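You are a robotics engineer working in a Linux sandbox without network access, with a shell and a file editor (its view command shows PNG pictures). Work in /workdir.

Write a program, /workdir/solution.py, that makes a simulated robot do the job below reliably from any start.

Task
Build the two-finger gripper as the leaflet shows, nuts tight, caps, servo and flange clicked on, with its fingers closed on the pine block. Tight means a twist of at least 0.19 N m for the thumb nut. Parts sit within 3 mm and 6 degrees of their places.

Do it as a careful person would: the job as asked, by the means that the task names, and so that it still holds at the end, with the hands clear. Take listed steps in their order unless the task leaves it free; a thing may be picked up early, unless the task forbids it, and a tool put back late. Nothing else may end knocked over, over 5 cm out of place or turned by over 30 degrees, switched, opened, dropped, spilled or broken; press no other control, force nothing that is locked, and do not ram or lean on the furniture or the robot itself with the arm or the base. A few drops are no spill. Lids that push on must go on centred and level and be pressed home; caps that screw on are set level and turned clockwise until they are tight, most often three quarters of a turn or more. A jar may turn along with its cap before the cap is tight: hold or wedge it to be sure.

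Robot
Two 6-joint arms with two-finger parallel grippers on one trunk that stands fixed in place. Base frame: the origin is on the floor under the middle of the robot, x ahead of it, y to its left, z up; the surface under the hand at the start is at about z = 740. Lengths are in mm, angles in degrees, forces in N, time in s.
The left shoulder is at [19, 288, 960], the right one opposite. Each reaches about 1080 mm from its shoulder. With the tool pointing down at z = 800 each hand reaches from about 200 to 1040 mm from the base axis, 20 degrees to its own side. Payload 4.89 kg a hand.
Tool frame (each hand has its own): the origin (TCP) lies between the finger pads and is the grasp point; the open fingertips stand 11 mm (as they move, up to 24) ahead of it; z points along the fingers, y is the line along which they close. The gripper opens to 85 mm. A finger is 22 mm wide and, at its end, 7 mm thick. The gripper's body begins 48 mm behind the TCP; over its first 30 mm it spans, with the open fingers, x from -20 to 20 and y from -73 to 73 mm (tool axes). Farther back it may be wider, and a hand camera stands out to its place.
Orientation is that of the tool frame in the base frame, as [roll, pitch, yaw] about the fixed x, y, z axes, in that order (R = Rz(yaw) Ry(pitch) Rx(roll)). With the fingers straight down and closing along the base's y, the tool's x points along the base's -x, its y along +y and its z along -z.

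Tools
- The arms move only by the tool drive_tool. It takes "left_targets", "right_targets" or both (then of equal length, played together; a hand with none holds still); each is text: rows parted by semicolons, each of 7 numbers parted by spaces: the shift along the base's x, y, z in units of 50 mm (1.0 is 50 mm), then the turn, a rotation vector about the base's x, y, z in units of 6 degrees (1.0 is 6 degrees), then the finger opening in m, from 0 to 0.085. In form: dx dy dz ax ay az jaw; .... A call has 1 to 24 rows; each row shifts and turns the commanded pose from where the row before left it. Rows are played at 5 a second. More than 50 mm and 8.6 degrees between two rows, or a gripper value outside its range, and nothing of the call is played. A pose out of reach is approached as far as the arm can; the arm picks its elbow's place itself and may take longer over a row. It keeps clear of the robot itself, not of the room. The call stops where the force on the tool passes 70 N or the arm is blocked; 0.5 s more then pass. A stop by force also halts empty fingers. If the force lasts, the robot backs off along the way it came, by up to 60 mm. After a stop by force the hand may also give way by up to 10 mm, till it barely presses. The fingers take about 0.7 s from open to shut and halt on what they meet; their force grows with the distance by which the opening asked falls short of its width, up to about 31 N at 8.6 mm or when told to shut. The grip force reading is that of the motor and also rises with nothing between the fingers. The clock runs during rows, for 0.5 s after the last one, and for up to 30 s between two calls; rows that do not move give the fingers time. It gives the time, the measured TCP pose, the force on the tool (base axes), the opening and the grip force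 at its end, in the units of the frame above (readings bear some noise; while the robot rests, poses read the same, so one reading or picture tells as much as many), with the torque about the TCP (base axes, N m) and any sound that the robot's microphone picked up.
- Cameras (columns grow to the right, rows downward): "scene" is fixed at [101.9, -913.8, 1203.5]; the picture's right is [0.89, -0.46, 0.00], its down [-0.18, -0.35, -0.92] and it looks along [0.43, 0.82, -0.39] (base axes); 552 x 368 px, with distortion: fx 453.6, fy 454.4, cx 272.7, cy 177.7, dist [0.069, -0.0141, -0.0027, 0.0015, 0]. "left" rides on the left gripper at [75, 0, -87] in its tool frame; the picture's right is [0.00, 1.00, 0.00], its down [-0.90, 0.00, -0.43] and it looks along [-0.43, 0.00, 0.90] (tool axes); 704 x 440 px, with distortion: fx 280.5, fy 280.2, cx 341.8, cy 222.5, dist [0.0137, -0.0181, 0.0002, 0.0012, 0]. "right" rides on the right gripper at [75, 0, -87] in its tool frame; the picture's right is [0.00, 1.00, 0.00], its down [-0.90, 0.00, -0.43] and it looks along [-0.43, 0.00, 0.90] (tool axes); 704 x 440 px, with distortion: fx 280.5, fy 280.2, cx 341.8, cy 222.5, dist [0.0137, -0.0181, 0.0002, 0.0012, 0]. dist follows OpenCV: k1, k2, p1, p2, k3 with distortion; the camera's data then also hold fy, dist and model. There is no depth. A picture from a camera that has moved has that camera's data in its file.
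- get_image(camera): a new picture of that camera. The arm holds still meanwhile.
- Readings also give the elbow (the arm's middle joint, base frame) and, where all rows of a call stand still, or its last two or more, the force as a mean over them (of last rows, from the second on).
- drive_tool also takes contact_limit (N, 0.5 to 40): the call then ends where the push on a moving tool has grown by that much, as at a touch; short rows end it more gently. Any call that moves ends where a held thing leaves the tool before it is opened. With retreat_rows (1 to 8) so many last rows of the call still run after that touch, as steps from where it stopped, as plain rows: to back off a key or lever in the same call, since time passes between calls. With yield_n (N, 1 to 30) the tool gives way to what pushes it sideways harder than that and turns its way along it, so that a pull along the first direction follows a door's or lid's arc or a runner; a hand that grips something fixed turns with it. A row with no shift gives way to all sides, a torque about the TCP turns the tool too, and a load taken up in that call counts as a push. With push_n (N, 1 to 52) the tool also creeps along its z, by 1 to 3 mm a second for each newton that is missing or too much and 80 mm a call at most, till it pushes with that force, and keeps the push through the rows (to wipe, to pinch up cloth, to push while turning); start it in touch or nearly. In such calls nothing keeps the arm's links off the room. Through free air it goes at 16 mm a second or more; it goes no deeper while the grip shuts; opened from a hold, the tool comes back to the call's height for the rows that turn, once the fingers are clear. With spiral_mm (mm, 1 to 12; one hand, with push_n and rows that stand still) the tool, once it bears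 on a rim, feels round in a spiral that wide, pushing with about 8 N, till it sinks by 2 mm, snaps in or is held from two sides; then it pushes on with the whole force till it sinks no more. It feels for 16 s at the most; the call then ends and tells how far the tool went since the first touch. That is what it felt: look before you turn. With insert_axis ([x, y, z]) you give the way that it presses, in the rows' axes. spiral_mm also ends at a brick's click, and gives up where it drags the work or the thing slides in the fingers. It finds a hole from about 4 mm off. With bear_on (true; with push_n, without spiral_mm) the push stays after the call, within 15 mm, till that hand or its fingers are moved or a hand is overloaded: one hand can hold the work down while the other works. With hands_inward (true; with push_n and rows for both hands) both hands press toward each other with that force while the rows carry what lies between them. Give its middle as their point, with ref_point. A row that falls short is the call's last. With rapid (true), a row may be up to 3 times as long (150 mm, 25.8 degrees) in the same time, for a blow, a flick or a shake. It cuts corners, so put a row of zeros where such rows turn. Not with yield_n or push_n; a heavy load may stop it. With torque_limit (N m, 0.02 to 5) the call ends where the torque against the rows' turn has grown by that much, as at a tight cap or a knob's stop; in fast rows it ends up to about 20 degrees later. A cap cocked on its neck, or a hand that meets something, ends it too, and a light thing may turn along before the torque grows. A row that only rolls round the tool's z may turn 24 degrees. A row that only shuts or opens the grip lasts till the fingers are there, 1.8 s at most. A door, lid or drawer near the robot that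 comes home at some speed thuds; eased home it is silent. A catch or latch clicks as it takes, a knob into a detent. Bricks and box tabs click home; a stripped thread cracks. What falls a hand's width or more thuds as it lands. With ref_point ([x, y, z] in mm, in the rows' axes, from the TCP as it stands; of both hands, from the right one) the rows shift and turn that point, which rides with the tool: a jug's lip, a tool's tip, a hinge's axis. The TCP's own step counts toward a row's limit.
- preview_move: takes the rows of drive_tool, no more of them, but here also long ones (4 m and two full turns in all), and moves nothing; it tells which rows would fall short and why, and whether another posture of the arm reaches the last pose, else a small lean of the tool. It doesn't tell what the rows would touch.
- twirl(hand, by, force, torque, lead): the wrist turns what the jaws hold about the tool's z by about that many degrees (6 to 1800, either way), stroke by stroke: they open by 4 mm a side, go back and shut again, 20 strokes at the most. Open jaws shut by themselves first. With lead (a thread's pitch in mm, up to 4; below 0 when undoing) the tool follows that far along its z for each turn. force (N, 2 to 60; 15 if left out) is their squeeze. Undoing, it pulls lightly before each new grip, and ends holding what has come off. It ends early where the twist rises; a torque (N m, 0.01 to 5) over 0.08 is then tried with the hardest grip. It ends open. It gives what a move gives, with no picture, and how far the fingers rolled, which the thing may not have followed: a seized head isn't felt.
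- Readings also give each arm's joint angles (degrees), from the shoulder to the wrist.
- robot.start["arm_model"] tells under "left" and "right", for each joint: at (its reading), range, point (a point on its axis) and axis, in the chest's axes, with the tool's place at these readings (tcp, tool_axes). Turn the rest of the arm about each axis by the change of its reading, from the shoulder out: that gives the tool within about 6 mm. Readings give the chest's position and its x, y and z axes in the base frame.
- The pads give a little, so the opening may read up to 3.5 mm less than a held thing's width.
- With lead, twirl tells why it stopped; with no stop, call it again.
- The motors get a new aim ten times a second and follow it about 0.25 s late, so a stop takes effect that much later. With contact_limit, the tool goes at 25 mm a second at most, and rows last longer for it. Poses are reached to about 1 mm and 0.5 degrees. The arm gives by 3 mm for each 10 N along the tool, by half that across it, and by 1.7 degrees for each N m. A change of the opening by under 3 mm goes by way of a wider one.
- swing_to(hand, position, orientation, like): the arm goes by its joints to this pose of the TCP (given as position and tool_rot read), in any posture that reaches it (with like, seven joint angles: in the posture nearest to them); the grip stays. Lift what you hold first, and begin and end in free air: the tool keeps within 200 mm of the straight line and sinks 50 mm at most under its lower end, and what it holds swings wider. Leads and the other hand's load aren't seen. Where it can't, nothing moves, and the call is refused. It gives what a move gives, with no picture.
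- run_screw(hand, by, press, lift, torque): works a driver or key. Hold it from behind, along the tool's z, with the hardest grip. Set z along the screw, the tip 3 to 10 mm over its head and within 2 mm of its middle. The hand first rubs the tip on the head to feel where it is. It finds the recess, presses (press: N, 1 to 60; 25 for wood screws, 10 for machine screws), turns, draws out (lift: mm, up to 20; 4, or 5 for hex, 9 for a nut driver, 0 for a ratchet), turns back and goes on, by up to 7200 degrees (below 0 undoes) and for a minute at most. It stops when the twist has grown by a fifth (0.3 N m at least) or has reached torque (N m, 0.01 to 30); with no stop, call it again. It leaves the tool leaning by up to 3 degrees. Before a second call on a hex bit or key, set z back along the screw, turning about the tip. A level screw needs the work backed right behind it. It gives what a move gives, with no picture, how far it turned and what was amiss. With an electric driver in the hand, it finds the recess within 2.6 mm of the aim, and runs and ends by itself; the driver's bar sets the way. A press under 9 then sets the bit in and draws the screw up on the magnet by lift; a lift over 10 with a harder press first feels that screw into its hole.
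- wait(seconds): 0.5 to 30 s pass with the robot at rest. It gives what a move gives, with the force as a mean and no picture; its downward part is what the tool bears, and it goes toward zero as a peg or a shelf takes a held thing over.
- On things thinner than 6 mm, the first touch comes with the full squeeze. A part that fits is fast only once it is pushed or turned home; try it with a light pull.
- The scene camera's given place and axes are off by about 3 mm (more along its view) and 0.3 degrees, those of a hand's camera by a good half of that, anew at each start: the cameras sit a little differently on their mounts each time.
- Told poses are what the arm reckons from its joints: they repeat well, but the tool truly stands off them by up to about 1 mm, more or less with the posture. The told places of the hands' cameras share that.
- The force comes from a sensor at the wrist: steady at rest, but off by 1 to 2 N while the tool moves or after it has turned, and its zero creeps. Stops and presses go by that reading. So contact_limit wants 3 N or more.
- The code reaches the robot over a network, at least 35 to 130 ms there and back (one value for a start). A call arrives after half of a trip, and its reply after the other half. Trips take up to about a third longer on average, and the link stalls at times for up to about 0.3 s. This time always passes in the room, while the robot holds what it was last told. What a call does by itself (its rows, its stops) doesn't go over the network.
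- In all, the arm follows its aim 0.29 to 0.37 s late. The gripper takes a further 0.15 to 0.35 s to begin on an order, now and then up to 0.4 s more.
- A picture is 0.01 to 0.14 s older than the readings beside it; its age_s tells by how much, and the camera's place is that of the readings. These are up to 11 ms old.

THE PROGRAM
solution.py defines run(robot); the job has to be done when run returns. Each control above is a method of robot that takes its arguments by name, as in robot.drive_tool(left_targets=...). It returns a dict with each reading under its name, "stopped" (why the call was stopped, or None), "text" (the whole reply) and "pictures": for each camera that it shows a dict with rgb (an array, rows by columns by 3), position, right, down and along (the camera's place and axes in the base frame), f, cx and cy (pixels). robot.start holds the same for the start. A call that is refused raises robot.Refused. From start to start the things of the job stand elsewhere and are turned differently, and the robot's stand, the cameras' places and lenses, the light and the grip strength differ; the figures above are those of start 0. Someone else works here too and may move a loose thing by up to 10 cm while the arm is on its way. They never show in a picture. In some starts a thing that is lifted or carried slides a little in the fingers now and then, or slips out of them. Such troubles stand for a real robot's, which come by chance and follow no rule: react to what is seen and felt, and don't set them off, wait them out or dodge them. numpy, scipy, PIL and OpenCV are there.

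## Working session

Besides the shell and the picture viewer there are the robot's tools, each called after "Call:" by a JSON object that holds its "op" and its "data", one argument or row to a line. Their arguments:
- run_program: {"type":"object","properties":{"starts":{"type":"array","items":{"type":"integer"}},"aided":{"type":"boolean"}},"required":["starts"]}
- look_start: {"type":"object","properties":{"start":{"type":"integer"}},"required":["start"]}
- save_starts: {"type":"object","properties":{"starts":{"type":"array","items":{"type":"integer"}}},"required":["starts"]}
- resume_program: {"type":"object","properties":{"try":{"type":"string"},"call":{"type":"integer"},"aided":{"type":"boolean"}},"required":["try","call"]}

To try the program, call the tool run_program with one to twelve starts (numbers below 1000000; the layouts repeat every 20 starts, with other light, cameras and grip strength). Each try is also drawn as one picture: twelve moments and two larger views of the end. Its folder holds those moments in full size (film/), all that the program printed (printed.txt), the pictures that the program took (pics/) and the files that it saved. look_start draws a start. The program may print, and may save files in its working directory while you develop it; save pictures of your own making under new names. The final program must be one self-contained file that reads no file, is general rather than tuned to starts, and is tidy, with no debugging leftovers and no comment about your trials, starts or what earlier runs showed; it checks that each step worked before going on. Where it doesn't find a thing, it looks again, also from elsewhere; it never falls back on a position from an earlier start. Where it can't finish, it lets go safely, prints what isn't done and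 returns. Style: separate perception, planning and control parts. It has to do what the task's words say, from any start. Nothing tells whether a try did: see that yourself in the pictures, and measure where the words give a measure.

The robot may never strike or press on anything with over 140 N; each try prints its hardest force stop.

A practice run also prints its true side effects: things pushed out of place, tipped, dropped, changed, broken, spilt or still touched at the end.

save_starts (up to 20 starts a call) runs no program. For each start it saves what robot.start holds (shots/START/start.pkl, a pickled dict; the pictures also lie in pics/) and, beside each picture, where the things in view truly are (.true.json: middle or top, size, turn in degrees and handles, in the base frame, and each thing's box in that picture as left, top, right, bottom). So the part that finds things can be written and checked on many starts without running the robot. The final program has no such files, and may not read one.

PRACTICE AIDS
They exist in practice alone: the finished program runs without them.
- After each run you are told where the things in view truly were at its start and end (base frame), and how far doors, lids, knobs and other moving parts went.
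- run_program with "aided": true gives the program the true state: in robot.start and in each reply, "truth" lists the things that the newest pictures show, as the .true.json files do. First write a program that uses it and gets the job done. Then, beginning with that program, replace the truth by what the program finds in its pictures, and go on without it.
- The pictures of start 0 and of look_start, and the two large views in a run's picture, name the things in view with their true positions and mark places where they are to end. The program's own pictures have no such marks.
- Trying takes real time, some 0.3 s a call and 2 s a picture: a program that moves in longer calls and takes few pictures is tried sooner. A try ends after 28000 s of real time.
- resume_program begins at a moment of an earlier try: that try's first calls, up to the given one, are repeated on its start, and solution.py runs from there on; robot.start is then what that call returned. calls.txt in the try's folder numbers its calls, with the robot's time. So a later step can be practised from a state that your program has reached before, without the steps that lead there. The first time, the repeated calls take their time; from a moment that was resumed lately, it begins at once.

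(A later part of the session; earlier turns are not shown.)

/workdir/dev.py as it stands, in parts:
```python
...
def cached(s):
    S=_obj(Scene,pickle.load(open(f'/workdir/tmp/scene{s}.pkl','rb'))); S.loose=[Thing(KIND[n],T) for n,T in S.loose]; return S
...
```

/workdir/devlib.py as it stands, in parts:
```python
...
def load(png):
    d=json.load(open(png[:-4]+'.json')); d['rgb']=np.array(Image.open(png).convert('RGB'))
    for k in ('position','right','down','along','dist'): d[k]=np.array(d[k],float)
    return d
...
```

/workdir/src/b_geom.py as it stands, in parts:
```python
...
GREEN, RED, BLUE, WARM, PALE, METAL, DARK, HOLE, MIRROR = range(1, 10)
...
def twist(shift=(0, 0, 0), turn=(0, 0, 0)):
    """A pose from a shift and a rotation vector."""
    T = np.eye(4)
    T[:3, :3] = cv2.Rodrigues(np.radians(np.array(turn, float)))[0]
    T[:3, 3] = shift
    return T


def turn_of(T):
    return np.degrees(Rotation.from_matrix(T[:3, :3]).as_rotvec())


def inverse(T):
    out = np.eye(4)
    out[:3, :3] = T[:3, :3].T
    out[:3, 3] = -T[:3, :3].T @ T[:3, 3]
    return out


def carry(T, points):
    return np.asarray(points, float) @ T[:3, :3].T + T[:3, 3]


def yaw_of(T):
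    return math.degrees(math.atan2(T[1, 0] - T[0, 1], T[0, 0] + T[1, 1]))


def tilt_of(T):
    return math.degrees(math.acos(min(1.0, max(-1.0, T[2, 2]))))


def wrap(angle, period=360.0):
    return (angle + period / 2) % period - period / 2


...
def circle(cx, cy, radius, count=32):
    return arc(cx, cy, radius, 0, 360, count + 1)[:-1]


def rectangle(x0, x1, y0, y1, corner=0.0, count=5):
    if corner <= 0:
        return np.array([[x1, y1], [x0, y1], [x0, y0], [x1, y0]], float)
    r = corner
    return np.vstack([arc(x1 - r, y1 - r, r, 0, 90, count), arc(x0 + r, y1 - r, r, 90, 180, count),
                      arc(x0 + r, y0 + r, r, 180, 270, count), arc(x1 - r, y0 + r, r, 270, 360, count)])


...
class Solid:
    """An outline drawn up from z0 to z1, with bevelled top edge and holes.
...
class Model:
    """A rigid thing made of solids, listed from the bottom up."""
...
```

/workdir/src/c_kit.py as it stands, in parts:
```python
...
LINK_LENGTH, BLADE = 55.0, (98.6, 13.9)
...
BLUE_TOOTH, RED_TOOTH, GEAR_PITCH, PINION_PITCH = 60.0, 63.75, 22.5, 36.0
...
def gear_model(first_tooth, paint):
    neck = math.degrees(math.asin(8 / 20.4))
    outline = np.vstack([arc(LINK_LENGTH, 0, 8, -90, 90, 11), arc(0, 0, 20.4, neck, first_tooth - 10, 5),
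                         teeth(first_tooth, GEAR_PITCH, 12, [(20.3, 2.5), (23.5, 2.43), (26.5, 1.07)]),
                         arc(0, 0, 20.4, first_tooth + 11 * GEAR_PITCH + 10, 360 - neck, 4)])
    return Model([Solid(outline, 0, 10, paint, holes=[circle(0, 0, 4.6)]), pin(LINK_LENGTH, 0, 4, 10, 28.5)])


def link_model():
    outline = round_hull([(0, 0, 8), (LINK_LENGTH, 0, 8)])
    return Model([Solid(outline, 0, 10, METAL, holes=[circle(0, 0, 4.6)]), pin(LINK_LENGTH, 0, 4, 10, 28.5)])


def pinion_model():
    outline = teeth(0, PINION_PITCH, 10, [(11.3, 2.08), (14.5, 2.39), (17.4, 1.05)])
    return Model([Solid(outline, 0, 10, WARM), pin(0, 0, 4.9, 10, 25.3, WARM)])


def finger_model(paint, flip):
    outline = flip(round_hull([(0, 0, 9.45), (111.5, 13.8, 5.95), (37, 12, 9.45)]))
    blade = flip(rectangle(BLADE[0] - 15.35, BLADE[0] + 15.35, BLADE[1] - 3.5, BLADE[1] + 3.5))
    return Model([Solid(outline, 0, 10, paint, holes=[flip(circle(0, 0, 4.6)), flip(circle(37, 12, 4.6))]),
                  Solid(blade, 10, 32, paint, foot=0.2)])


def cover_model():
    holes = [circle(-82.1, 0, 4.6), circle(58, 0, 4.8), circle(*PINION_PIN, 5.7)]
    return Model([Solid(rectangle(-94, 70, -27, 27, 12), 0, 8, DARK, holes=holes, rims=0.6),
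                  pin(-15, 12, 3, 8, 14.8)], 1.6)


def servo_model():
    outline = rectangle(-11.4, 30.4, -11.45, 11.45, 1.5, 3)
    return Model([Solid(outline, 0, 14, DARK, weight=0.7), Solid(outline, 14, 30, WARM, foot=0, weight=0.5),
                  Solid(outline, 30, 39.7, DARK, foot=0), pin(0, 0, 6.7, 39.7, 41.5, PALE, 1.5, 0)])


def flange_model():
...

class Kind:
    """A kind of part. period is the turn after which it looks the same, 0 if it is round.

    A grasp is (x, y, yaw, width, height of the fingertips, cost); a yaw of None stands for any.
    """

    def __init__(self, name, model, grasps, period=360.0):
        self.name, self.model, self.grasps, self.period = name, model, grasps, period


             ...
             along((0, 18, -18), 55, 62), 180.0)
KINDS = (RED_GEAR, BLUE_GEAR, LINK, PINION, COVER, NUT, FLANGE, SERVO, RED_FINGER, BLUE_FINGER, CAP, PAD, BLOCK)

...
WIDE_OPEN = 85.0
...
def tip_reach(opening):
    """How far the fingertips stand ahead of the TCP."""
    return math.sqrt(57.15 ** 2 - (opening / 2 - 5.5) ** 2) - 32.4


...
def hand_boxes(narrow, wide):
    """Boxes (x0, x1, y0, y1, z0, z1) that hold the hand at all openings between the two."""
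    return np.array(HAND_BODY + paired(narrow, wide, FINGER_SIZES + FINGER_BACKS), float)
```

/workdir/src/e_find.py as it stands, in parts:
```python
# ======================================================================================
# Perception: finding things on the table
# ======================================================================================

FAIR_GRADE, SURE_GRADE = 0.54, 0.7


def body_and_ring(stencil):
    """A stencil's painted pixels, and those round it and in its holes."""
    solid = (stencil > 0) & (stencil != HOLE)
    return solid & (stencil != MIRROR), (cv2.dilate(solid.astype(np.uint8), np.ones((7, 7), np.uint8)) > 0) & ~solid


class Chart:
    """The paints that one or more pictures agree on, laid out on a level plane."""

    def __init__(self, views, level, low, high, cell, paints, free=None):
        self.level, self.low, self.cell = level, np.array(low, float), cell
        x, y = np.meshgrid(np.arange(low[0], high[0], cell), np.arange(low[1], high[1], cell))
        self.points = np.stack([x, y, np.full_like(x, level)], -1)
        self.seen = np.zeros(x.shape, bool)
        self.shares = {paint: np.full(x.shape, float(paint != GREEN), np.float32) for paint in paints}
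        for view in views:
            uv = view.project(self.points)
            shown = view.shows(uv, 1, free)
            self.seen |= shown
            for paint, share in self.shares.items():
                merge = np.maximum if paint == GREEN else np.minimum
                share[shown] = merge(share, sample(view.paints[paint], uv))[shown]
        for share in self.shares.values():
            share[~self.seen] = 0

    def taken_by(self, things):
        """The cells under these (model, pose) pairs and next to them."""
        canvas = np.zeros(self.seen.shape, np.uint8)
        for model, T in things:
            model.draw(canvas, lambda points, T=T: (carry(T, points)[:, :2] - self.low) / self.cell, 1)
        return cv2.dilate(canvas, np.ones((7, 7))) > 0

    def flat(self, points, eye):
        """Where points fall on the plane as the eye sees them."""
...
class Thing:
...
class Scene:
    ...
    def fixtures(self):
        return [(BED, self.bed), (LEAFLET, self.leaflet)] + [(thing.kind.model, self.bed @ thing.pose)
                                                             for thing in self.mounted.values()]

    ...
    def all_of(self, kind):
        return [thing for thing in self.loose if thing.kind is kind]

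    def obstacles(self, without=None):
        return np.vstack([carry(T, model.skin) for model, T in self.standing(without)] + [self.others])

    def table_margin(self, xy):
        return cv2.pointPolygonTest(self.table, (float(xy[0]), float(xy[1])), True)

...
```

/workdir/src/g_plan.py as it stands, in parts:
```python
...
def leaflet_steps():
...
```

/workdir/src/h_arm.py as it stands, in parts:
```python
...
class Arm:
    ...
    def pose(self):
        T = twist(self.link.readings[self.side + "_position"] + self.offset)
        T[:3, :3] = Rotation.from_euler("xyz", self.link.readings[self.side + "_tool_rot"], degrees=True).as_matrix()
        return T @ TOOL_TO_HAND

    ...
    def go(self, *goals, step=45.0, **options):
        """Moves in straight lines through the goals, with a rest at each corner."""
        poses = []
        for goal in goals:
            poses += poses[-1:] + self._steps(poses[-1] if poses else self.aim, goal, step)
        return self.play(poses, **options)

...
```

View /workdir/tmp/o.png

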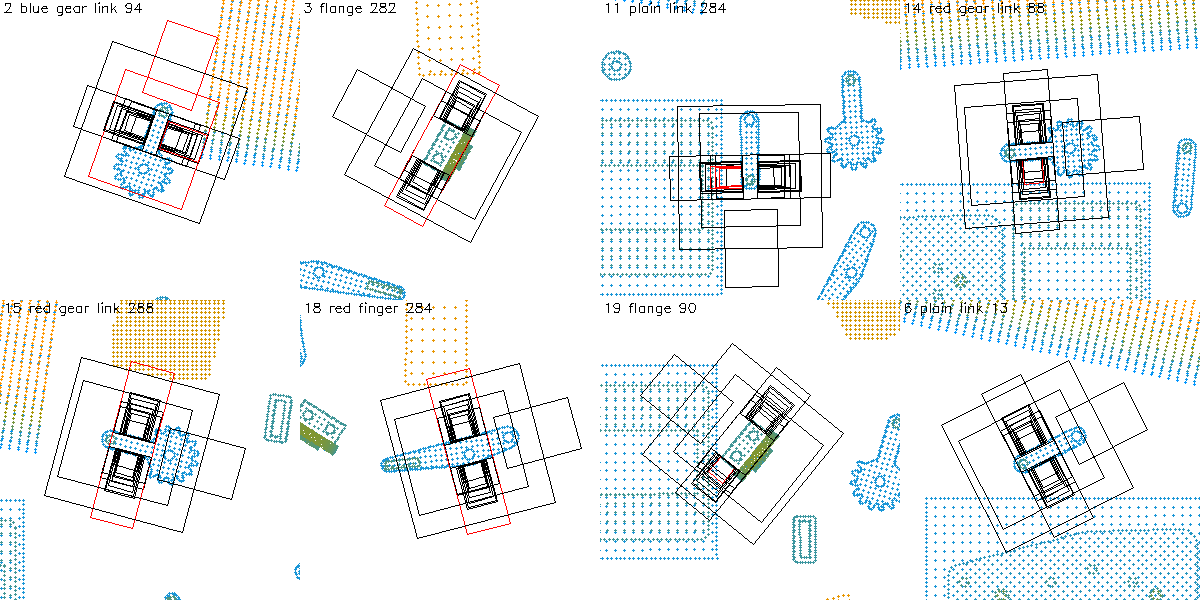

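```bash
cd /workdir; python - <<'E'
s=open('src/c_kit.py').read()
a=s.index('class Kind:'); b=s.index('KINDS = (')
s=s[:a]+'''THROUGH = "through"


class Kind:
    """A kind of part. period is the turn after which it looks the same, 0 if it is round.

    grasps, for mounting it, are (x, y, yaw, width, height of the fingertips, cost). pinches, for
    shifting it or standing it up, are (x, y, z, yaw, width). A yaw of None stands for any, and
    THROUGH for jaws on its top and underside.
    """

    def __init__(self, name, model, grasps, pinches, period=360.0):
        self.name, self.model, self.grasps, self.pinches, self.period = name, model, grasps, pinches, period


def along(xs, width, tips):
    return [(x, 0, 0, width, tips, abs(x - xs[0]) / 5) for x in xs]


def gear_kind(name, first_tooth, paint):
    return Kind(name, gear_model(first_tooth, paint), along((35, 39, 45), 16, 1.5),
                [(39, 0, 5, 0, 16), (50, 0, 5, 0, 16), (LINK_LENGTH, 0, 19, None, 8), (36, 0, 5, THROUGH, 10)])


def finger_kind(name, paint, side):
    boss, blade = (37.47, side * 8.96), (BLADE[0], side * BLADE[1])
    return Kind(name, finger_model(paint, np.array if side > 0 else mirrored),
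                [(*boss, side * 8.85, 25.2, 1.5, 0), (*blade, 0, 7, 13, 12)],
                [(*boss, 5, side * 8.85, 25.2), (*blade, 21, 0, 7), (60, side * 12, 5, THROUGH, 10)])


RED_GEAR, BLUE_GEAR = gear_kind("red gear link", RED_TOOTH, RED), gear_kind("blue gear link", BLUE_TOOTH, BLUE)
RED_FINGER, BLUE_FINGER = finger_kind("red finger", RED, 1), finger_kind("blue finger", BLUE, -1)
LINK = Kind("plain link", link_model(), along((52, 55, 40, 28, 15), 16, 1.5),
            [(x, 0, 5, 0, 16) for x in (28, 8, 48)]
            + [(LINK_LENGTH, 0, 19, None, 8), (27.5, 0, 5, 90, 71), (28, 0, 5, THROUGH, 10)])
PINION = Kind("drive pinion", pinion_model(), [(0, 0, None, 9.8, 12, 0)],
              [(0, 0, 18, None, 9.8), (0, 0, 5, None, 34.2)], PINION_PITCH)
COVER = Kind("gear cover", cover_model(), along((-12, -25, 1, -40, 16), 54, 1.5),
             [(x, 0, 4, 0, 54) for x in (-12, -40, 16, -68, 44)] + [(x, -15, 4, THROUGH, 8) for x in (-55, 20)])
NUT = Kind("thumb nut", Model([Solid(circle(0, 0, 12.85, 48), 0, 18, WARM, [circle(0, 0, 4.4)], foot=0, rims=0.7)]),
           [(0, 0, None, 25.7, 4, 0), (0, 0, None, 25.7, 11.5, 6)], [(0, 0, 9, None, 25.7), (0, 0, 9, THROUGH, 18)], 0)
FLANGE = Kind("flange", flange_model(), [(2.5, 0, 180, 44, tips, cost) for tips, cost in ((6, 0), (13, 2), (19, 6))],
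              [(2.5, 0, 15, 0, 44), (-5.9, 0, 19, 90, 31.4), (-14, 0, 26, 0, 52), (2, 0, 13, THROUGH, 26)])
SERVO = Kind("servo", servo_model(), [(9.5, 0, 0, 22.9, 14, 0), (9.5, 0, 90, 41.8, 14, 3), (9.5, 0, 0, 22.9, 28, 5)],
             [(9.5, 0, 21, 0, 22.9), (9.5, 0, 21, 90, 41.8), (19, 0, 19.85, THROUGH, 39.7)])
CAP = Kind("pivot cap", Model([Solid(circle(0, 0, 8, 40), 0, 15.5, WARM, bevel=1.9)]), [(0, 0, None, 16, 3, 0)],
           [(0, 0, 7.5, None, 16), (0, 0, 7.75, THROUGH, 15.5)], 0)
PAD = Kind("finger pad", Model([Solid(rectangle(-21, 21, -9.9, 9.9, 3), 0, 24, DARK,
                                      [rectangle(-16.2, 16.2, -4.25, 4.25)], rims=0.5)]),
           [(0, 0, 0, 19.8, 6, 0), (0, 0, 0, 19.8, 13, 2), (0, 0, 90, 42, 6, 3), (0, 0, 90, 42, 13, 5)],
           [(0, 0, 12, 0, 19.8), (0, 0, 12, 90, 42), (0, 0, 12, THROUGH, 24)], 180.0)
BLOCK = Kind("pine block", Model([Solid(rectangle(-46.5, 46.5, -27.5, 27.5), 0, 93, WARM)], 2.5),
             along((0, 18, -18), 55, 62), [(0, 0, 58, 0, 55)], 180.0)
'''+s[b:]
open('src/c_kit.py','w').write(s)

s=open('src/g_plan.py').read()
a=s.index('# ======================================================================================\n# Planning: reach')
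head=s[:a]
open('src/g_plan.py','w').write(head.rstrip('\n')+'\n')
open('src/g_ways.py','w').write('''# ======================================================================================
# Planning: reach, room and ways
# ======================================================================================

PATH_SPACING = 12.0


def raised(T, height):
    return pose(z=height) @ T


class Reach:
    """Where one arm can hold its hand."""

    WRIST_TURN, NEAREST, FARTHEST = 166.0, 277.0, 885.0
    WRIST_HEIGHT, WRIST_OFFSET, WRIST_LENGTH = 242.0, 133.8, 100.0

    def __init__(self, base):
        self.base, self.side = np.array(base[:2], float), math.copysign(1, base[1])

    def heading(self, xy):
        """The yaw of an upright hand at which the last joint stands in the middle of its range."""
        dx, dy = np.subtract(xy[:2], self.base)
        aside = math.asin(min(1.0, self.WRIST_OFFSET / math.hypot(dx, dy)))
        return math.degrees(math.atan2(dy, dx) + self.side * aside)

    def wrist(self, H):
        """The wrist's middle, the axis of the arm's bending joints and the axis of the last joint but one."""
        middle = H[:3, 3] + self.WRIST_HEIGHT * H[:3, 2]
        across = pose(yaw=self.heading(middle))[:3, 1]
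        outward = np.cross(across, H[:3, 2])
        return middle, across, outward / np.linalg.norm(outward)

    def wrist_turn(self, H):
        outward = self.wrist(H)[2]
        return -math.degrees(math.atan2(outward @ H[:3, 1], outward @ H[:3, 0]))

    def wrist_clear(self, H, points, level):
        """Whether the wrist's joints keep off the table and these points."""
        middle, across, outward = self.wrist(H)
        back = middle - self.WRIST_LENGTH * outward
        joints = (middle, back, back + self.side * self.WRIST_OFFSET * across)
        return all(p[2] > level + 85 and np.linalg.norm(points - p, axis=1).min() > 80 for p in joints)

    def radius(self, H):
        return float(np.linalg.norm(H[:2, 3] + self.WRIST_HEIGHT * H[:2, 2] - self.base))

    def lowest(self, H):
        """How low the hand can go here before the arm meets the robot's body."""
        inside = self.NEAREST - self.radius(H)
        return 790 + 2 * inside if inside > 0 else -math.inf

    def allows(self, H):
        return self.radius(H) < self.FARTHEST and H[2, 3] > self.lowest(H) and abs(self.wrist_turn(H)) < self.WRIST_TURN

    def stretch(self, H):
        """A cost for reaching far out or into the other arm's half."""
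        return max(0, self.radius(H) - 560) / 25 + max(0, -self.side * H[1, 3] - 150) / 10


def nearby(points, xy, distance=190.0):
    return points[np.linalg.norm(points[:, :2] - xy[:2], axis=1) < distance]


def box_gaps(H, boxes, points):
    """For each point and box of the hand: the gap sideways, and the point's height over the box's underside."""
    q = carry(inverse(H), points)
    q = q[q[:, 2] > boxes[:, 4].min() - 15][:, None]
    dx = np.maximum(boxes[:, 0] - q[..., 0], q[..., 0] - boxes[:, 1]).clip(0)
    dy = np.maximum(boxes[:, 2] - q[..., 1], q[..., 1] - boxes[:, 3]).clip(0)
    return np.hypot(dx, dy), q[..., 2] - boxes[:, 4]


def room(H, boxes, points):
    """The least gap sideways that the hand keeps as it comes along its fingers to a pose."""
    gap, over = box_gaps(H, boxes, points)
    return float(gap[over > -0.7].min(initial=50))


def crowding(gap):
    return 0.5 * max(0.0, 6 - gap) ** 2 + (60 if gap < 1 else 0) + (200 if gap <= 0 else 0)


def box_corners(boxes):
    return np.stack([boxes[:, list(corner)] for corner in itertools.product((0, 1), (2, 3), (4, 5))], 1)


def lowest_corner(H, boxes):
    reach_down = np.minimum(boxes[:, ::2] * H[2, :3], boxes[:, 1::2] * H[2, :3])
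    return float(H[2, 3] + reach_down.sum(1).min())


def clear_height(H, boxes, points, margin=12.0):
    """The lowest height of the TCP here at which the hand is well clear of the points."""
    level = pose(*H[:2, 3], 0, yaw_of(H))
    corners = carry(inverse(raised(level, H[2, 3])) @ H, box_corners(boxes))
    upright = np.stack([corners.min(1), corners.max(1)], 2).reshape(-1, 6)
    gap, over = box_gaps(level, upright, nearby(points, H[:2, 3], np.abs(upright[:, :4]).max() + 40))
    return margin + float(over[gap < margin].max(initial=0))


def backed_off(H, boxes, points):
    """The nearest pose back along the fingers at which the hand is above the points round it."""
    for distance in range(20, 160, 10):
        back = H @ pose(z=distance)
        if clear_height(back, boxes, points, 6) < back[2, 3]:
            break
    return back


def with_load(boxes, kind, held):
    corners = carry(held, kind.model.corners)
    return np.vstack([boxes, np.column_stack([corners.min(0), corners.max(0)]).ravel()])


def path_over(scene, reach, points, line, start, goal, boxes, cruise):
    """Poses along a line on the table, each as low as the things round it allow, and what the path costs."""
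    guesses = [reach.heading(reach.wrist(H)[0]) + reach.wrist_turn(H) for H in (start, goal)]
    yaws = [guess + wrap(yaw_of(H) - guess) for guess, H in zip(guesses, (start, goal))]
    leans = [turn_of(pose(yaw=-yaw) @ H) for yaw, H in zip(yaws, (start, goal))]
    run = np.append(0, np.cumsum(np.linalg.norm(np.diff(line, axis=0), axis=1) + 1e-3))
    turn = abs(yaws[1] - yaws[0]) + np.linalg.norm(leans[1] - leans[0])
    shares = np.linspace(0, 1, 2 + int(max(run[-1] / PATH_SPACING, turn / 4)))
    path = [pose(np.interp(s * run[-1], run, line[:, 0]), np.interp(s * run[-1], run, line[:, 1]), 0,
                 yaws[0] + s * (yaws[1] - yaws[0])) @ twist(turn=leans[0] + s * (leans[1] - leans[0])) for s in shares]
    on_table = np.array([scene.level - lowest_corner(H, boxes) for H in path])
    heights = on_table + np.clip(0.8 * run[-1] * np.minimum(shares, 1 - shares), 12, cruise)
    heights = np.maximum(heights, [max(clear_height(H, boxes, points), reach.lowest(H)) for H in path])
    cost = (2 + np.clip(heights - on_table - cruise, 0, None) / 12).sum()
    cost += 50 * sum(scene.table_margin(H[:2, 3]) < 40 or reach.radius(H) > reach.FARTHEST for H in path[1:-1])
    apart = np.abs(np.arange(len(path))[:, None] - np.arange(len(path)))
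    heights = (heights - PATH_SPACING * np.clip(apart - 2, 0, None)).max(1)
    for end, H in ((0, start), (-1, goal)):
        heights = np.maximum(heights, H[2, 3] - 1.5 * PATH_SPACING * apart[end])
    return cost, [raised(H, height) for H, height in zip(path, heights)]


def way(scene, reach, start, goal, boxes, cruise):
    """Poses from above the start to above the goal, clear of all things and cruise mm over the table."""
    a, b = start[:2, 3], goal[:2, 3]
    aside = np.array([a[1] - b[1], b[0] - a[0]]) / max(np.linalg.norm(b - a), 1)
    lines = [np.array([a, b])]
    if np.linalg.norm(b - a) > 120:
        lines += [np.array([a, a + share * (b - a) + offset * aside, b])
                  for share in (0.3, 0.6, 0.95) for offset in (-130, -65, 65, 130)]
    points, options = scene.obstacles(), []
    for line in lines:
        options.append(path_over(scene, reach, points, line, start, goal, boxes, cruise))
        if options[0][0] < 2.3 * len(options[0][1]):
            break
    return min(options, key=lambda option: option[0])[1]
''')
open('src/g_xgrasp.py','w').write('''# ======================================================================================
# Planning: grasps
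# ======================================================================================

RELEASE, STEEPEST = 6.0, 60.0


class Grasp:
    """A way to hold a part: pinch is the frame between the fingertips, in the part's frame.

    Grasps of one family differ only by a turn of a round part, so they mount it equally well.
    """

    def __init__(self, pinch, width, cost, family=None, roll=0.0):
        self.pinch, self.width, self.cost, self.family = pinch, width, cost, family
        self.hand = pinch @ twist(turn=(roll, 0, 0)) @ pose(z=tip_reach(width - 1))

    def boxes(self, gap):
        return hand_boxes(self.width - 1, min(self.width + 2 * gap, WIDE_OPEN))

    def held(self, hand, T):
        """The pose in the hand of a part that stood at T, once the jaws have centred it."""
        seen = inverse(hand) @ T @ self.pinch
        pitch = math.degrees(math.atan2(seen[0, 2], seen[2, 2]))
        return twist((seen[0, 3], 0, seen[2, 3]), (0, pitch, 0)) @ inverse(self.pinch)


def mounting_grasps(kind):
    for x, y, yaw, width, tips, cost in kind.grasps:
        if yaw is None:
            yield from (Grasp(pose(x, y, tips, turn), width, cost, tips) for turn in range(0, 360, 15))
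        else:
            yield from (Grasp(pose(x, y, tips, yaw + turn), width, cost + turn / 60, (x, tips, yaw + turn))
                        for turn in (0, 180))


def pinch_frames(thing):
    """For each pair of faces that jaws can close on: a frame between them with z as near to up as can be."""
    up = thing.pose[2, :3]
    for x, y, z, yaw, width in thing.kind.pinches:
        if yaw == THROUGH:
            axes = [np.array([0, 0, sign]) for sign in (1.0, -1.0)]
        elif yaw is None:
            level = math.degrees(math.atan2(up[1], up[0]))
            axes = [pose(yaw=level + turn)[:3, 1] for turn in range(0, 360, 30)]
        else:
            axes = [pose(yaw=yaw + turn)[:3, 1] for turn in (0, 180)]
        for axis in axes:
            if abs(axis @ up) < 0.65:
                frame = twist((x, y, z))
                forward = np.cross(axis, up) / np.linalg.norm(np.cross(axis, up))
                frame[:3, :3] = np.column_stack([forward, axis, np.cross(forward, axis)])
                yield frame, width, 6.0 * (yaw is None and width < 9) + 10 * abs(axis @ up)


def shifting_grasps(thing):
    """Upright and leaning grasps of a part as it lies, where the part itself isn't in the hand's way."""
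    own = thing.kind.model.points[::2]
    for frame, width, cost in pinch_frames(thing):
        leans = [(pitch, 0) for pitch in (0, 12, -12, 22, -22, 35, 48, STEEPEST)] + [(0, 12), (0, -12)]
        for (pitch, roll), depth in itertools.product(leans, (7, 3, 0)):
            grasp = Grasp(frame @ twist(turn=(0, pitch, 0)) @ pose(z=-depth), width,
                          cost + abs(pitch) / 8 + abs(roll) / 2 + (7 - depth) / 2, roll=roll)
            if room(grasp.pinch @ pose(z=tip_reach(width)), hand_boxes(width + 4, width + 4), own) > 0:
                yield grasp


def set_down_pose(kind, held, width):
    """The pose over the table's plane, as upright as the hand allows, in which a held part can be let go."""
    hand = inverse(held)
    axis = np.cross(hand[:3, 2], (0, 0, 1))
    axis = axis / max(np.linalg.norm(axis), 1e-9)
    boxes = hand_boxes(width - 1, min(width + 2 * RELEASE, WIDE_OPEN))
    for tilt in range(0, 181, 6):
        T = twist(turn=tilt * axis) @ twist(-kind.model.middle)
        T = raised(T, -carry(T, kind.model.corners)[:, 2].min())
        drop = 1 - lowest_corner(T @ hand, boxes)
        if tilt_of(T @ hand) < STEEPEST + 1 and drop < 7:
            break
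    return raised(T, max(drop, 0)), tilt / 2 + max(drop, 0)


def best_spin(reach, step, seat, held, width, points):
    """The turn of a part on its seat that suits the hand best, with its cost."""
    boxes = hand_boxes(width - 1, width + RELEASE)
    options = [(math.inf, 0.0)]
    for spin in np.arange(0, 360, step.kind.period or 15):
        H = seat @ pose(yaw=spin) @ inverse(held)
        if reach.allows(H):
            strain = abs(reach.wrist_turn(H)) / (10 if step.finish == "screw" else 80)
            options.append((crowding(room(H, boxes, points)) + strain, spin))
    return min(options)


class Pick:
    """A way to take a thing; unless it is direct, the thing is then set down to be gripped anew."""

    def __init__(self, cost, side, thing, grasp, gap, direct):
        self.cost, self.side, self.thing, self.grasp, self.gap, self.direct = cost, side, thing, grasp, gap, direct

    @property
    def hand(self):
        return self.thing.pose @ self.grasp.hand


class PickPlanner:
    """Weighs the ways to take a part for one step; reaches holds each hand's reach under its side."""

    DETOUR_COST = 25.0

    def __init__(self, scene, reaches, step):
        self.scene, self.reaches = scene, reaches
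        self.grasps = list(mounting_grasps(step.kind))
        seat = scene.bed @ step.seat(scene.mounted)
        points = nearby(scene.obstacles(loose=False), seat[:2, 3], 260)
        self.mounting, known = {}, {}
        for (side, reach), grasp in itertools.product(reaches.items(), self.grasps):
            key = side, grasp.family
            if key not in known:
                known[key] = best_spin(reach, step, seat, inverse(grasp.hand), grasp.width, points)[0]
            self.mounting[side, grasp] = known[key]
        self.detour = self.DETOUR_COST + min(cost + grasp.cost for (_, grasp), cost in self.mounting.items())

    def _picks(self, thing, grasps, direct, hands):
        """The picks with these grasps; hands holds the pose of each hand that may be used."""
        points = nearby(self.scene.obstacles(without=thing), thing.middle, 330)
        for grasp in grasps:
            H = thing.pose @ grasp.hand
            sides = [side for side in hands if self.reaches[side].allows(H)]
            if tilt_of(H) > 15:
                sides = [side for side in sides if self.reaches[side].wrist_clear(H, points, self.scene.level)]
            gaps = [(gap, cost) for gap, cost in ((6, 0), (3, 3)) if lowest_corner(H, grasp.boxes(gap)) > self.scene.level + 0.7]
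            if not sides or not gaps:
                continue
            tight, gap = min((crowding(room(H, grasp.boxes(gap), points)) + cost, gap) for gap, cost in gaps)
            if not direct:
                tight += self.detour + set_down_pose(thing.kind, inverse(grasp.hand), grasp.width)[1]
            for side in sides:
                reach = self.reaches[side]
                turn = abs(reach.wrist_turn(H) - reach.wrist_turn(hands[side]))
                far = np.linalg.norm(H[:2, 3] - hands[side][:2, 3])
                cost = grasp.cost + tight + reach.stretch(H) + turn / 60 + far / 200
                yield Pick(cost + (self.mounting[side, grasp] if direct else 0), side, thing, grasp, gap, direct)

    def best(self, things, hands):
        picks = [pick for thing in things if self.scene.stands_on_table(thing)
                 for pick in self._picks(thing, self.grasps, True, hands)]
        if min((pick.cost for pick in picks), default=math.inf) > self.detour + 8:
            picks += [pick for thing in things for pick in self._picks(thing, shifting_grasps(thing), False, hands)]
        return min((pick for pick in picks if pick.cost < math.inf), key=lambda pick: pick.cost, default=None)

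    def resting_place(self, side, hand, load):
        """A pose on the free table where this hand can leave its load so that it can be taken well."""
        scene, reach, model = self.scene, self.reaches[side], load.kind.model
        points = scene.obstacles()
        resting = set_down_pose(load.kind, load.held, load.width)[0]
        boxes = hand_boxes(load.width - 1, min(load.width + 2 * RELEASE, WIDE_OPEN))
        spots = []
        for xy in itertools.product(range(360, 760, 30), range(-540, 541, 30)):
            free = np.linalg.norm(points[::3, :2] - xy, axis=1).min() - model.radius
            if scene.table_margin(xy) > model.radius + 50 and reach.allows(pose(*xy, scene.level, reach.heading(xy))):
                spots.append((np.linalg.norm(hand[:2, 3] - xy) + 12 * max(0, 50 - free), xy))
        options = []
        for rank, (far, xy) in enumerate(sorted(spots)[:40]):
            if rank > 2 and min((cost for cost, _ in options), default=math.inf) < self.detour + 10:
                break
            for yaw in range(0, 360, 30):
                T = pose(*xy, scene.level, yaw) @ resting
                H = T @ inverse(load.held)
                if reach.allows(H) and reach.wrist_clear(H, points, scene.level):
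                    standing = Thing(load.kind, pose(*xy, scene.level, yaw) @ pose(*-model.middle[:2]))
                    then = min((pick.cost for pick in self._picks(standing, self.grasps[::1 + 3 * (len(self.grasps) > 20)], True,
                                                                  {other: H for other in self.reaches})), default=500)
                    turn = abs(reach.wrist_turn(H) - reach.wrist_turn(hand))
                    tight = crowding(room(H, boxes, nearby(points, H[:2, 3], 330)) - 6)
                    options.append((far / 30 + turn / 60 + tight + min(then, 500), T))
        return min(options, key=lambda option: option[0], default=(0, None))[1]
''')
s=open('src/e_find.py').read()
s=s.replace('''    def obstacles(self, without=None):
        return np.vstack([carry(T, model.skin) for model, T in self.standing(without)] + [self.others])
''','''    def obstacles(self, without=None, loose=True):
        things = self.standing(without) if loose else self.fixtures()
        return np.vstack([carry(T, model.skin if T[2, 2] > 0.9 else model.points) for model, T in things] + [self.others])

    def stands_on_table(self, thing):
        return tilt_of(thing.pose) < 3 and abs(thing.pose[2, 3] - self.level) < 2.5
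''')
open('src/e_find.py','w').write(s)
E
cat > t11.py <<'E'
from dev import *
class Load:
    def __init__(s,k,w,h): s.kind,s.width,s.held=k,w,h
R={'left':Reach((60,420)),'right':Reach((60,-420))}
PARK={'left':pose(460,620,1040,44),'right':pose(460,-620,1040,-44)}
for s in map(int,sys.argv[2:]):
  S=cached(s); now=dict(PARK); t0=time.time()
  for step in leaflet_steps():
    t=time.time()
    for k in range(3):
        P=PickPlanner(S,R,step); p=P.best(S.all_of(step.kind),now)
        if p is None or p.direct: break
        S.loose.remove(p.thing); T=P.resting_place(p.side,p.hand,Load(step.kind,p.grasp.width,p.grasp.held(p.hand,p.thing.pose)))
        print(s,step.name,'relay',p.side,round(p.cost),p.thing.middle[:2],'pinch',p.grasp.pinch[:3,3],'w',p.grasp.width,'tilt',round(tilt_of(p.hand)),'->',T[:3,3],round(tilt_of(T)),f'{time.time()-t:.1f}s')
        S.loose.append(Thing(step.kind,pose(*T[:2,3],740,yaw_of(T))))
    if p is None:
        print(s,step.name,'NONE',[(t.middle,yaw_of(t.pose)) for t in S.all_of(step.kind)]); S.mounted[step.name]=Thing(step.kind,step.seat(S.mounted)); continue
    seat=S.bed@step.seat(S.mounted); held=inverse(p.grasp.hand)
    S.loose.remove(p.thing)
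    c,spin=best_spin(R[p.side],step,seat,held,p.grasp.width,nearby(S.obstacles(),seat[:2,3],260))
    goal=seat@pose(yaw=spin)@inverse(held)
    if sys.argv[1]=='v':
        path=way(S,R[p.side],raised(p.hand,20),raised(goal,30),with_load(p.grasp.boxes(0),step.kind,held),12)
        print(np.array([(H@held)[2,3]-740 for H in path[::2]]).round().astype(int))
    if sys.argv[1]=='v' or p.cost>26 or k: print(s,f'{step.name:18s}{p.side:6s} cost {p.cost:.1f} place {c:.1f} gap {p.gap} pinch',p.grasp.pinch[:3,3],round(yaw_of(p.grasp.pinch)),'at',p.thing.middle[:2],f'turn {R[p.side].wrist_turn(p.hand):.0f}->{R[p.side].wrist_turn(goal):.0f} {time.time()-t:.1f}s')
    S.mounted[step.name]=Thing(step.kind,step.seat(S.mounted)@pose(yaw=spin)); now={**PARK,p.side:goal}
E
time python t11.py q $(seq 0 19)
```

```text
0 flange relay right 29 [ 304.68 -348.22] pinch [-12.54  -0.    19.15] w 52 tilt 12 -> [ 354.1 -210.   740. ] 0 0.6s
0 flange            right  cost 2.2 place 0.6 gap 6 pinch [2.5 0.  6. ] 180 at [ 360. -210.] turn -14->45 0.6s
2 blue gear link relay left 42 [836.49 245.7 ] pinch [39.  0.  5.] w 16 tilt 22 -> [491.71 420.   740.12] 0 1.3s
2 blue gear link    left   cost 2.4 place 0.3 gap 6 pinch [39.   0.   1.5] 0 at [510. 420.] turn -17->-20 1.3s
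3 blue plain link relay right 40 [ 373.24 -198.38] pinch [55.  0. 12.] w 8 tilt 0 -> [ 540.  -302.5  740. ] 0 2.4s
3 blue plain link   right  cost 10.0 place 6.6 gap 6 pinch [55.   0.   1.5] 0 at [ 540. -330.] turn -81->-70 2.4s
3 flange relay right 26 [ 533.95 -507.85] pinch [-5.9  0.  12. ] w 31.4 tilt 0 -> [ 512.95 -504.89  740.  ] 0 0.5s
3 flange            right  cost 2.9 place 0.7 gap 6 pinch [2.5 0.  6. ] 180 at [ 510. -510.] turn -93->51 0.5s
3 blue pad          left   cost 31.7 place 0.6 gap 6 pinch [0. 0. 6.] 180 at [ 307.92 -322.85] turn -2->-51 0.0s
6 blue plain link   left   cost 30.4 place 6.0 gap 3 pinch [55.   0.   1.5] 0 at [724.13  26.47] turn 136->-17 0.1s
11 blue gear link relay left 29 [373.33 379.61] pinch [39.  0.  2.] w 16 tilt 0 -> [375.84 369.15 740.  ] 0 0.6s
11 blue gear link    left   cost 5.2 place 0.2 gap 6 pinch [39.   0.   1.5] 0 at [360. 360.] turn -163->-12 0.7s
11 blue plain link relay right 36 [ 535.9  -317.97] pinch [27.5  0.   2. ] w 71 tilt 0 -> [ 593.82 -376.25  740.  ] 0 3.2s
11 blue plain link   right  cost 10.6 place 6.6 gap 6 pinch [55.   0.   1.5] 0 at [ 570. -390.] turn -136->-64 3.2s
12 red finger relay right 42 [ 501.6  -224.55] pinch [100.06  13.9   14.15] w 7 tilt 12 -> [ 473.97 -155.98  740.  ] 0 0.4s
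12 red finger        right  cost 16.3 place 1.5 gap 6 pinch [98.6 13.9 13. ] 0 at [ 480. -210.] turn -94->-119 0.5s
13 blue pad          left   cost 32.6 place 0.7 gap 6 pinch [0. 0. 6.] 0 at [ 318.6  -332.62] turn 127->-54 0.0s
14 red gear link relay right 41 [612.73 -49.15] pinch [55.73 -1.26 12.15] w 8 tilt 12 -> [ 650.88 -495.8   740.  ] 0 2.2s
14 red gear link     right  cost 9.0 place 0.1 gap 6 pinch [39.   0.   1.5] 180 at [ 660. -480.] turn -103->9 2.2s
14 front blue cap relay left 33 [330.58 432.47] pinch [-0.54 -0.31  4.57] w 16 tilt 12 -> [360. 450. 740.] 0 0.4s
14 front blue cap    left   cost 4.3 place 3.3 gap 6 pinch [0. 0. 3.] 30 at [360. 450.] turn -2->-32 0.5s
14 blue pad relay left 29 [282.92 392.29] pinch [ 1.46 -0.    5.15] w 19.8 tilt 12 -> [360. 390. 740.] 0 0.5s
14 blue pad          left   cost 4.6 place 0.7 gap 6 pinch [0. 0. 6.] 0 at [360. 390.] turn 159->-57 0.5s
15 red gear link relay right 40 [ 727.26 -303.58] pinch [55.73 -1.26 12.15] w 8 tilt 12 -> [ 690.   -318.24  740.  ] 0 1.9s
15 red gear link     right  cost 9.8 place 2.0 gap 6 pinch [39.   0.   1.5] 0 at [ 690. -300.] turn 89->-162 2.0s
17 blue plain link relay left 37 [328.22 356.75] pinch [8. 0. 2.] w 16 tilt 0 -> [390.  302.5 740. ] 0 1.1s
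17 blue plain link   left   cost 9.3 place 6.0 gap 6 pinch [55.   0.   1.5] 0 at [390. 330.] turn 77->-18 1.1s
18 red finger relay right 41 [ 397.65 -465.71] pinch [97.14 13.9  14.15] w 7 tilt 12 -> [ 452.23 -373.76  740.  ] 0 0.4s
18 red finger        right  cost 17.1 place 1.5 gap 6 pinch [98.6 13.9 13. ] 0 at [ 420. -330.] turn 122->-116 0.4s
19 flange relay right 31 [ 606.59 -118.28] pinch [-12.54   0.    19.15] w 52 tilt 12 -> [ 605.11 -237.05  740.  ] 0 1.3s
19 flange            right  cost 6.0 place 0.6 gap 6 pinch [2.5 0.  6. ] 180 at [ 600. -240.] turn -155->47 1.3s
real	1m9.634s
user	1m2.418s
sys	0m7.160s
```

```bash
cd /workdir && ls && wc -l src/*.py
```

```text
dev.py
devlib.py
exp1.py
fitdev.py
make.py
mot.txt
pics
runs
shapes_dev.py
shots
solution.py
src
start0
t1.py
t10.py
t11.py
t12.py
t13.py
t14.py
t2.py
t3.py
t4.py
t5.py
t6.py
t7.py
t8.py
t9.py
tmp
tr.sh
   12 src/a_head.py
  235 src/b_geom.py
  165 src/c_kit.py
  204 src/d_view.py
  250 src/e_find.py
   45 src/f_close.py
   61 src/g_plan.py
  151 src/g_ways.py
  177 src/g_xgrasp.py
  145 src/h_arm.py
  234 src/i_build.py
  103 src/z_dev.py
 1782 total
```

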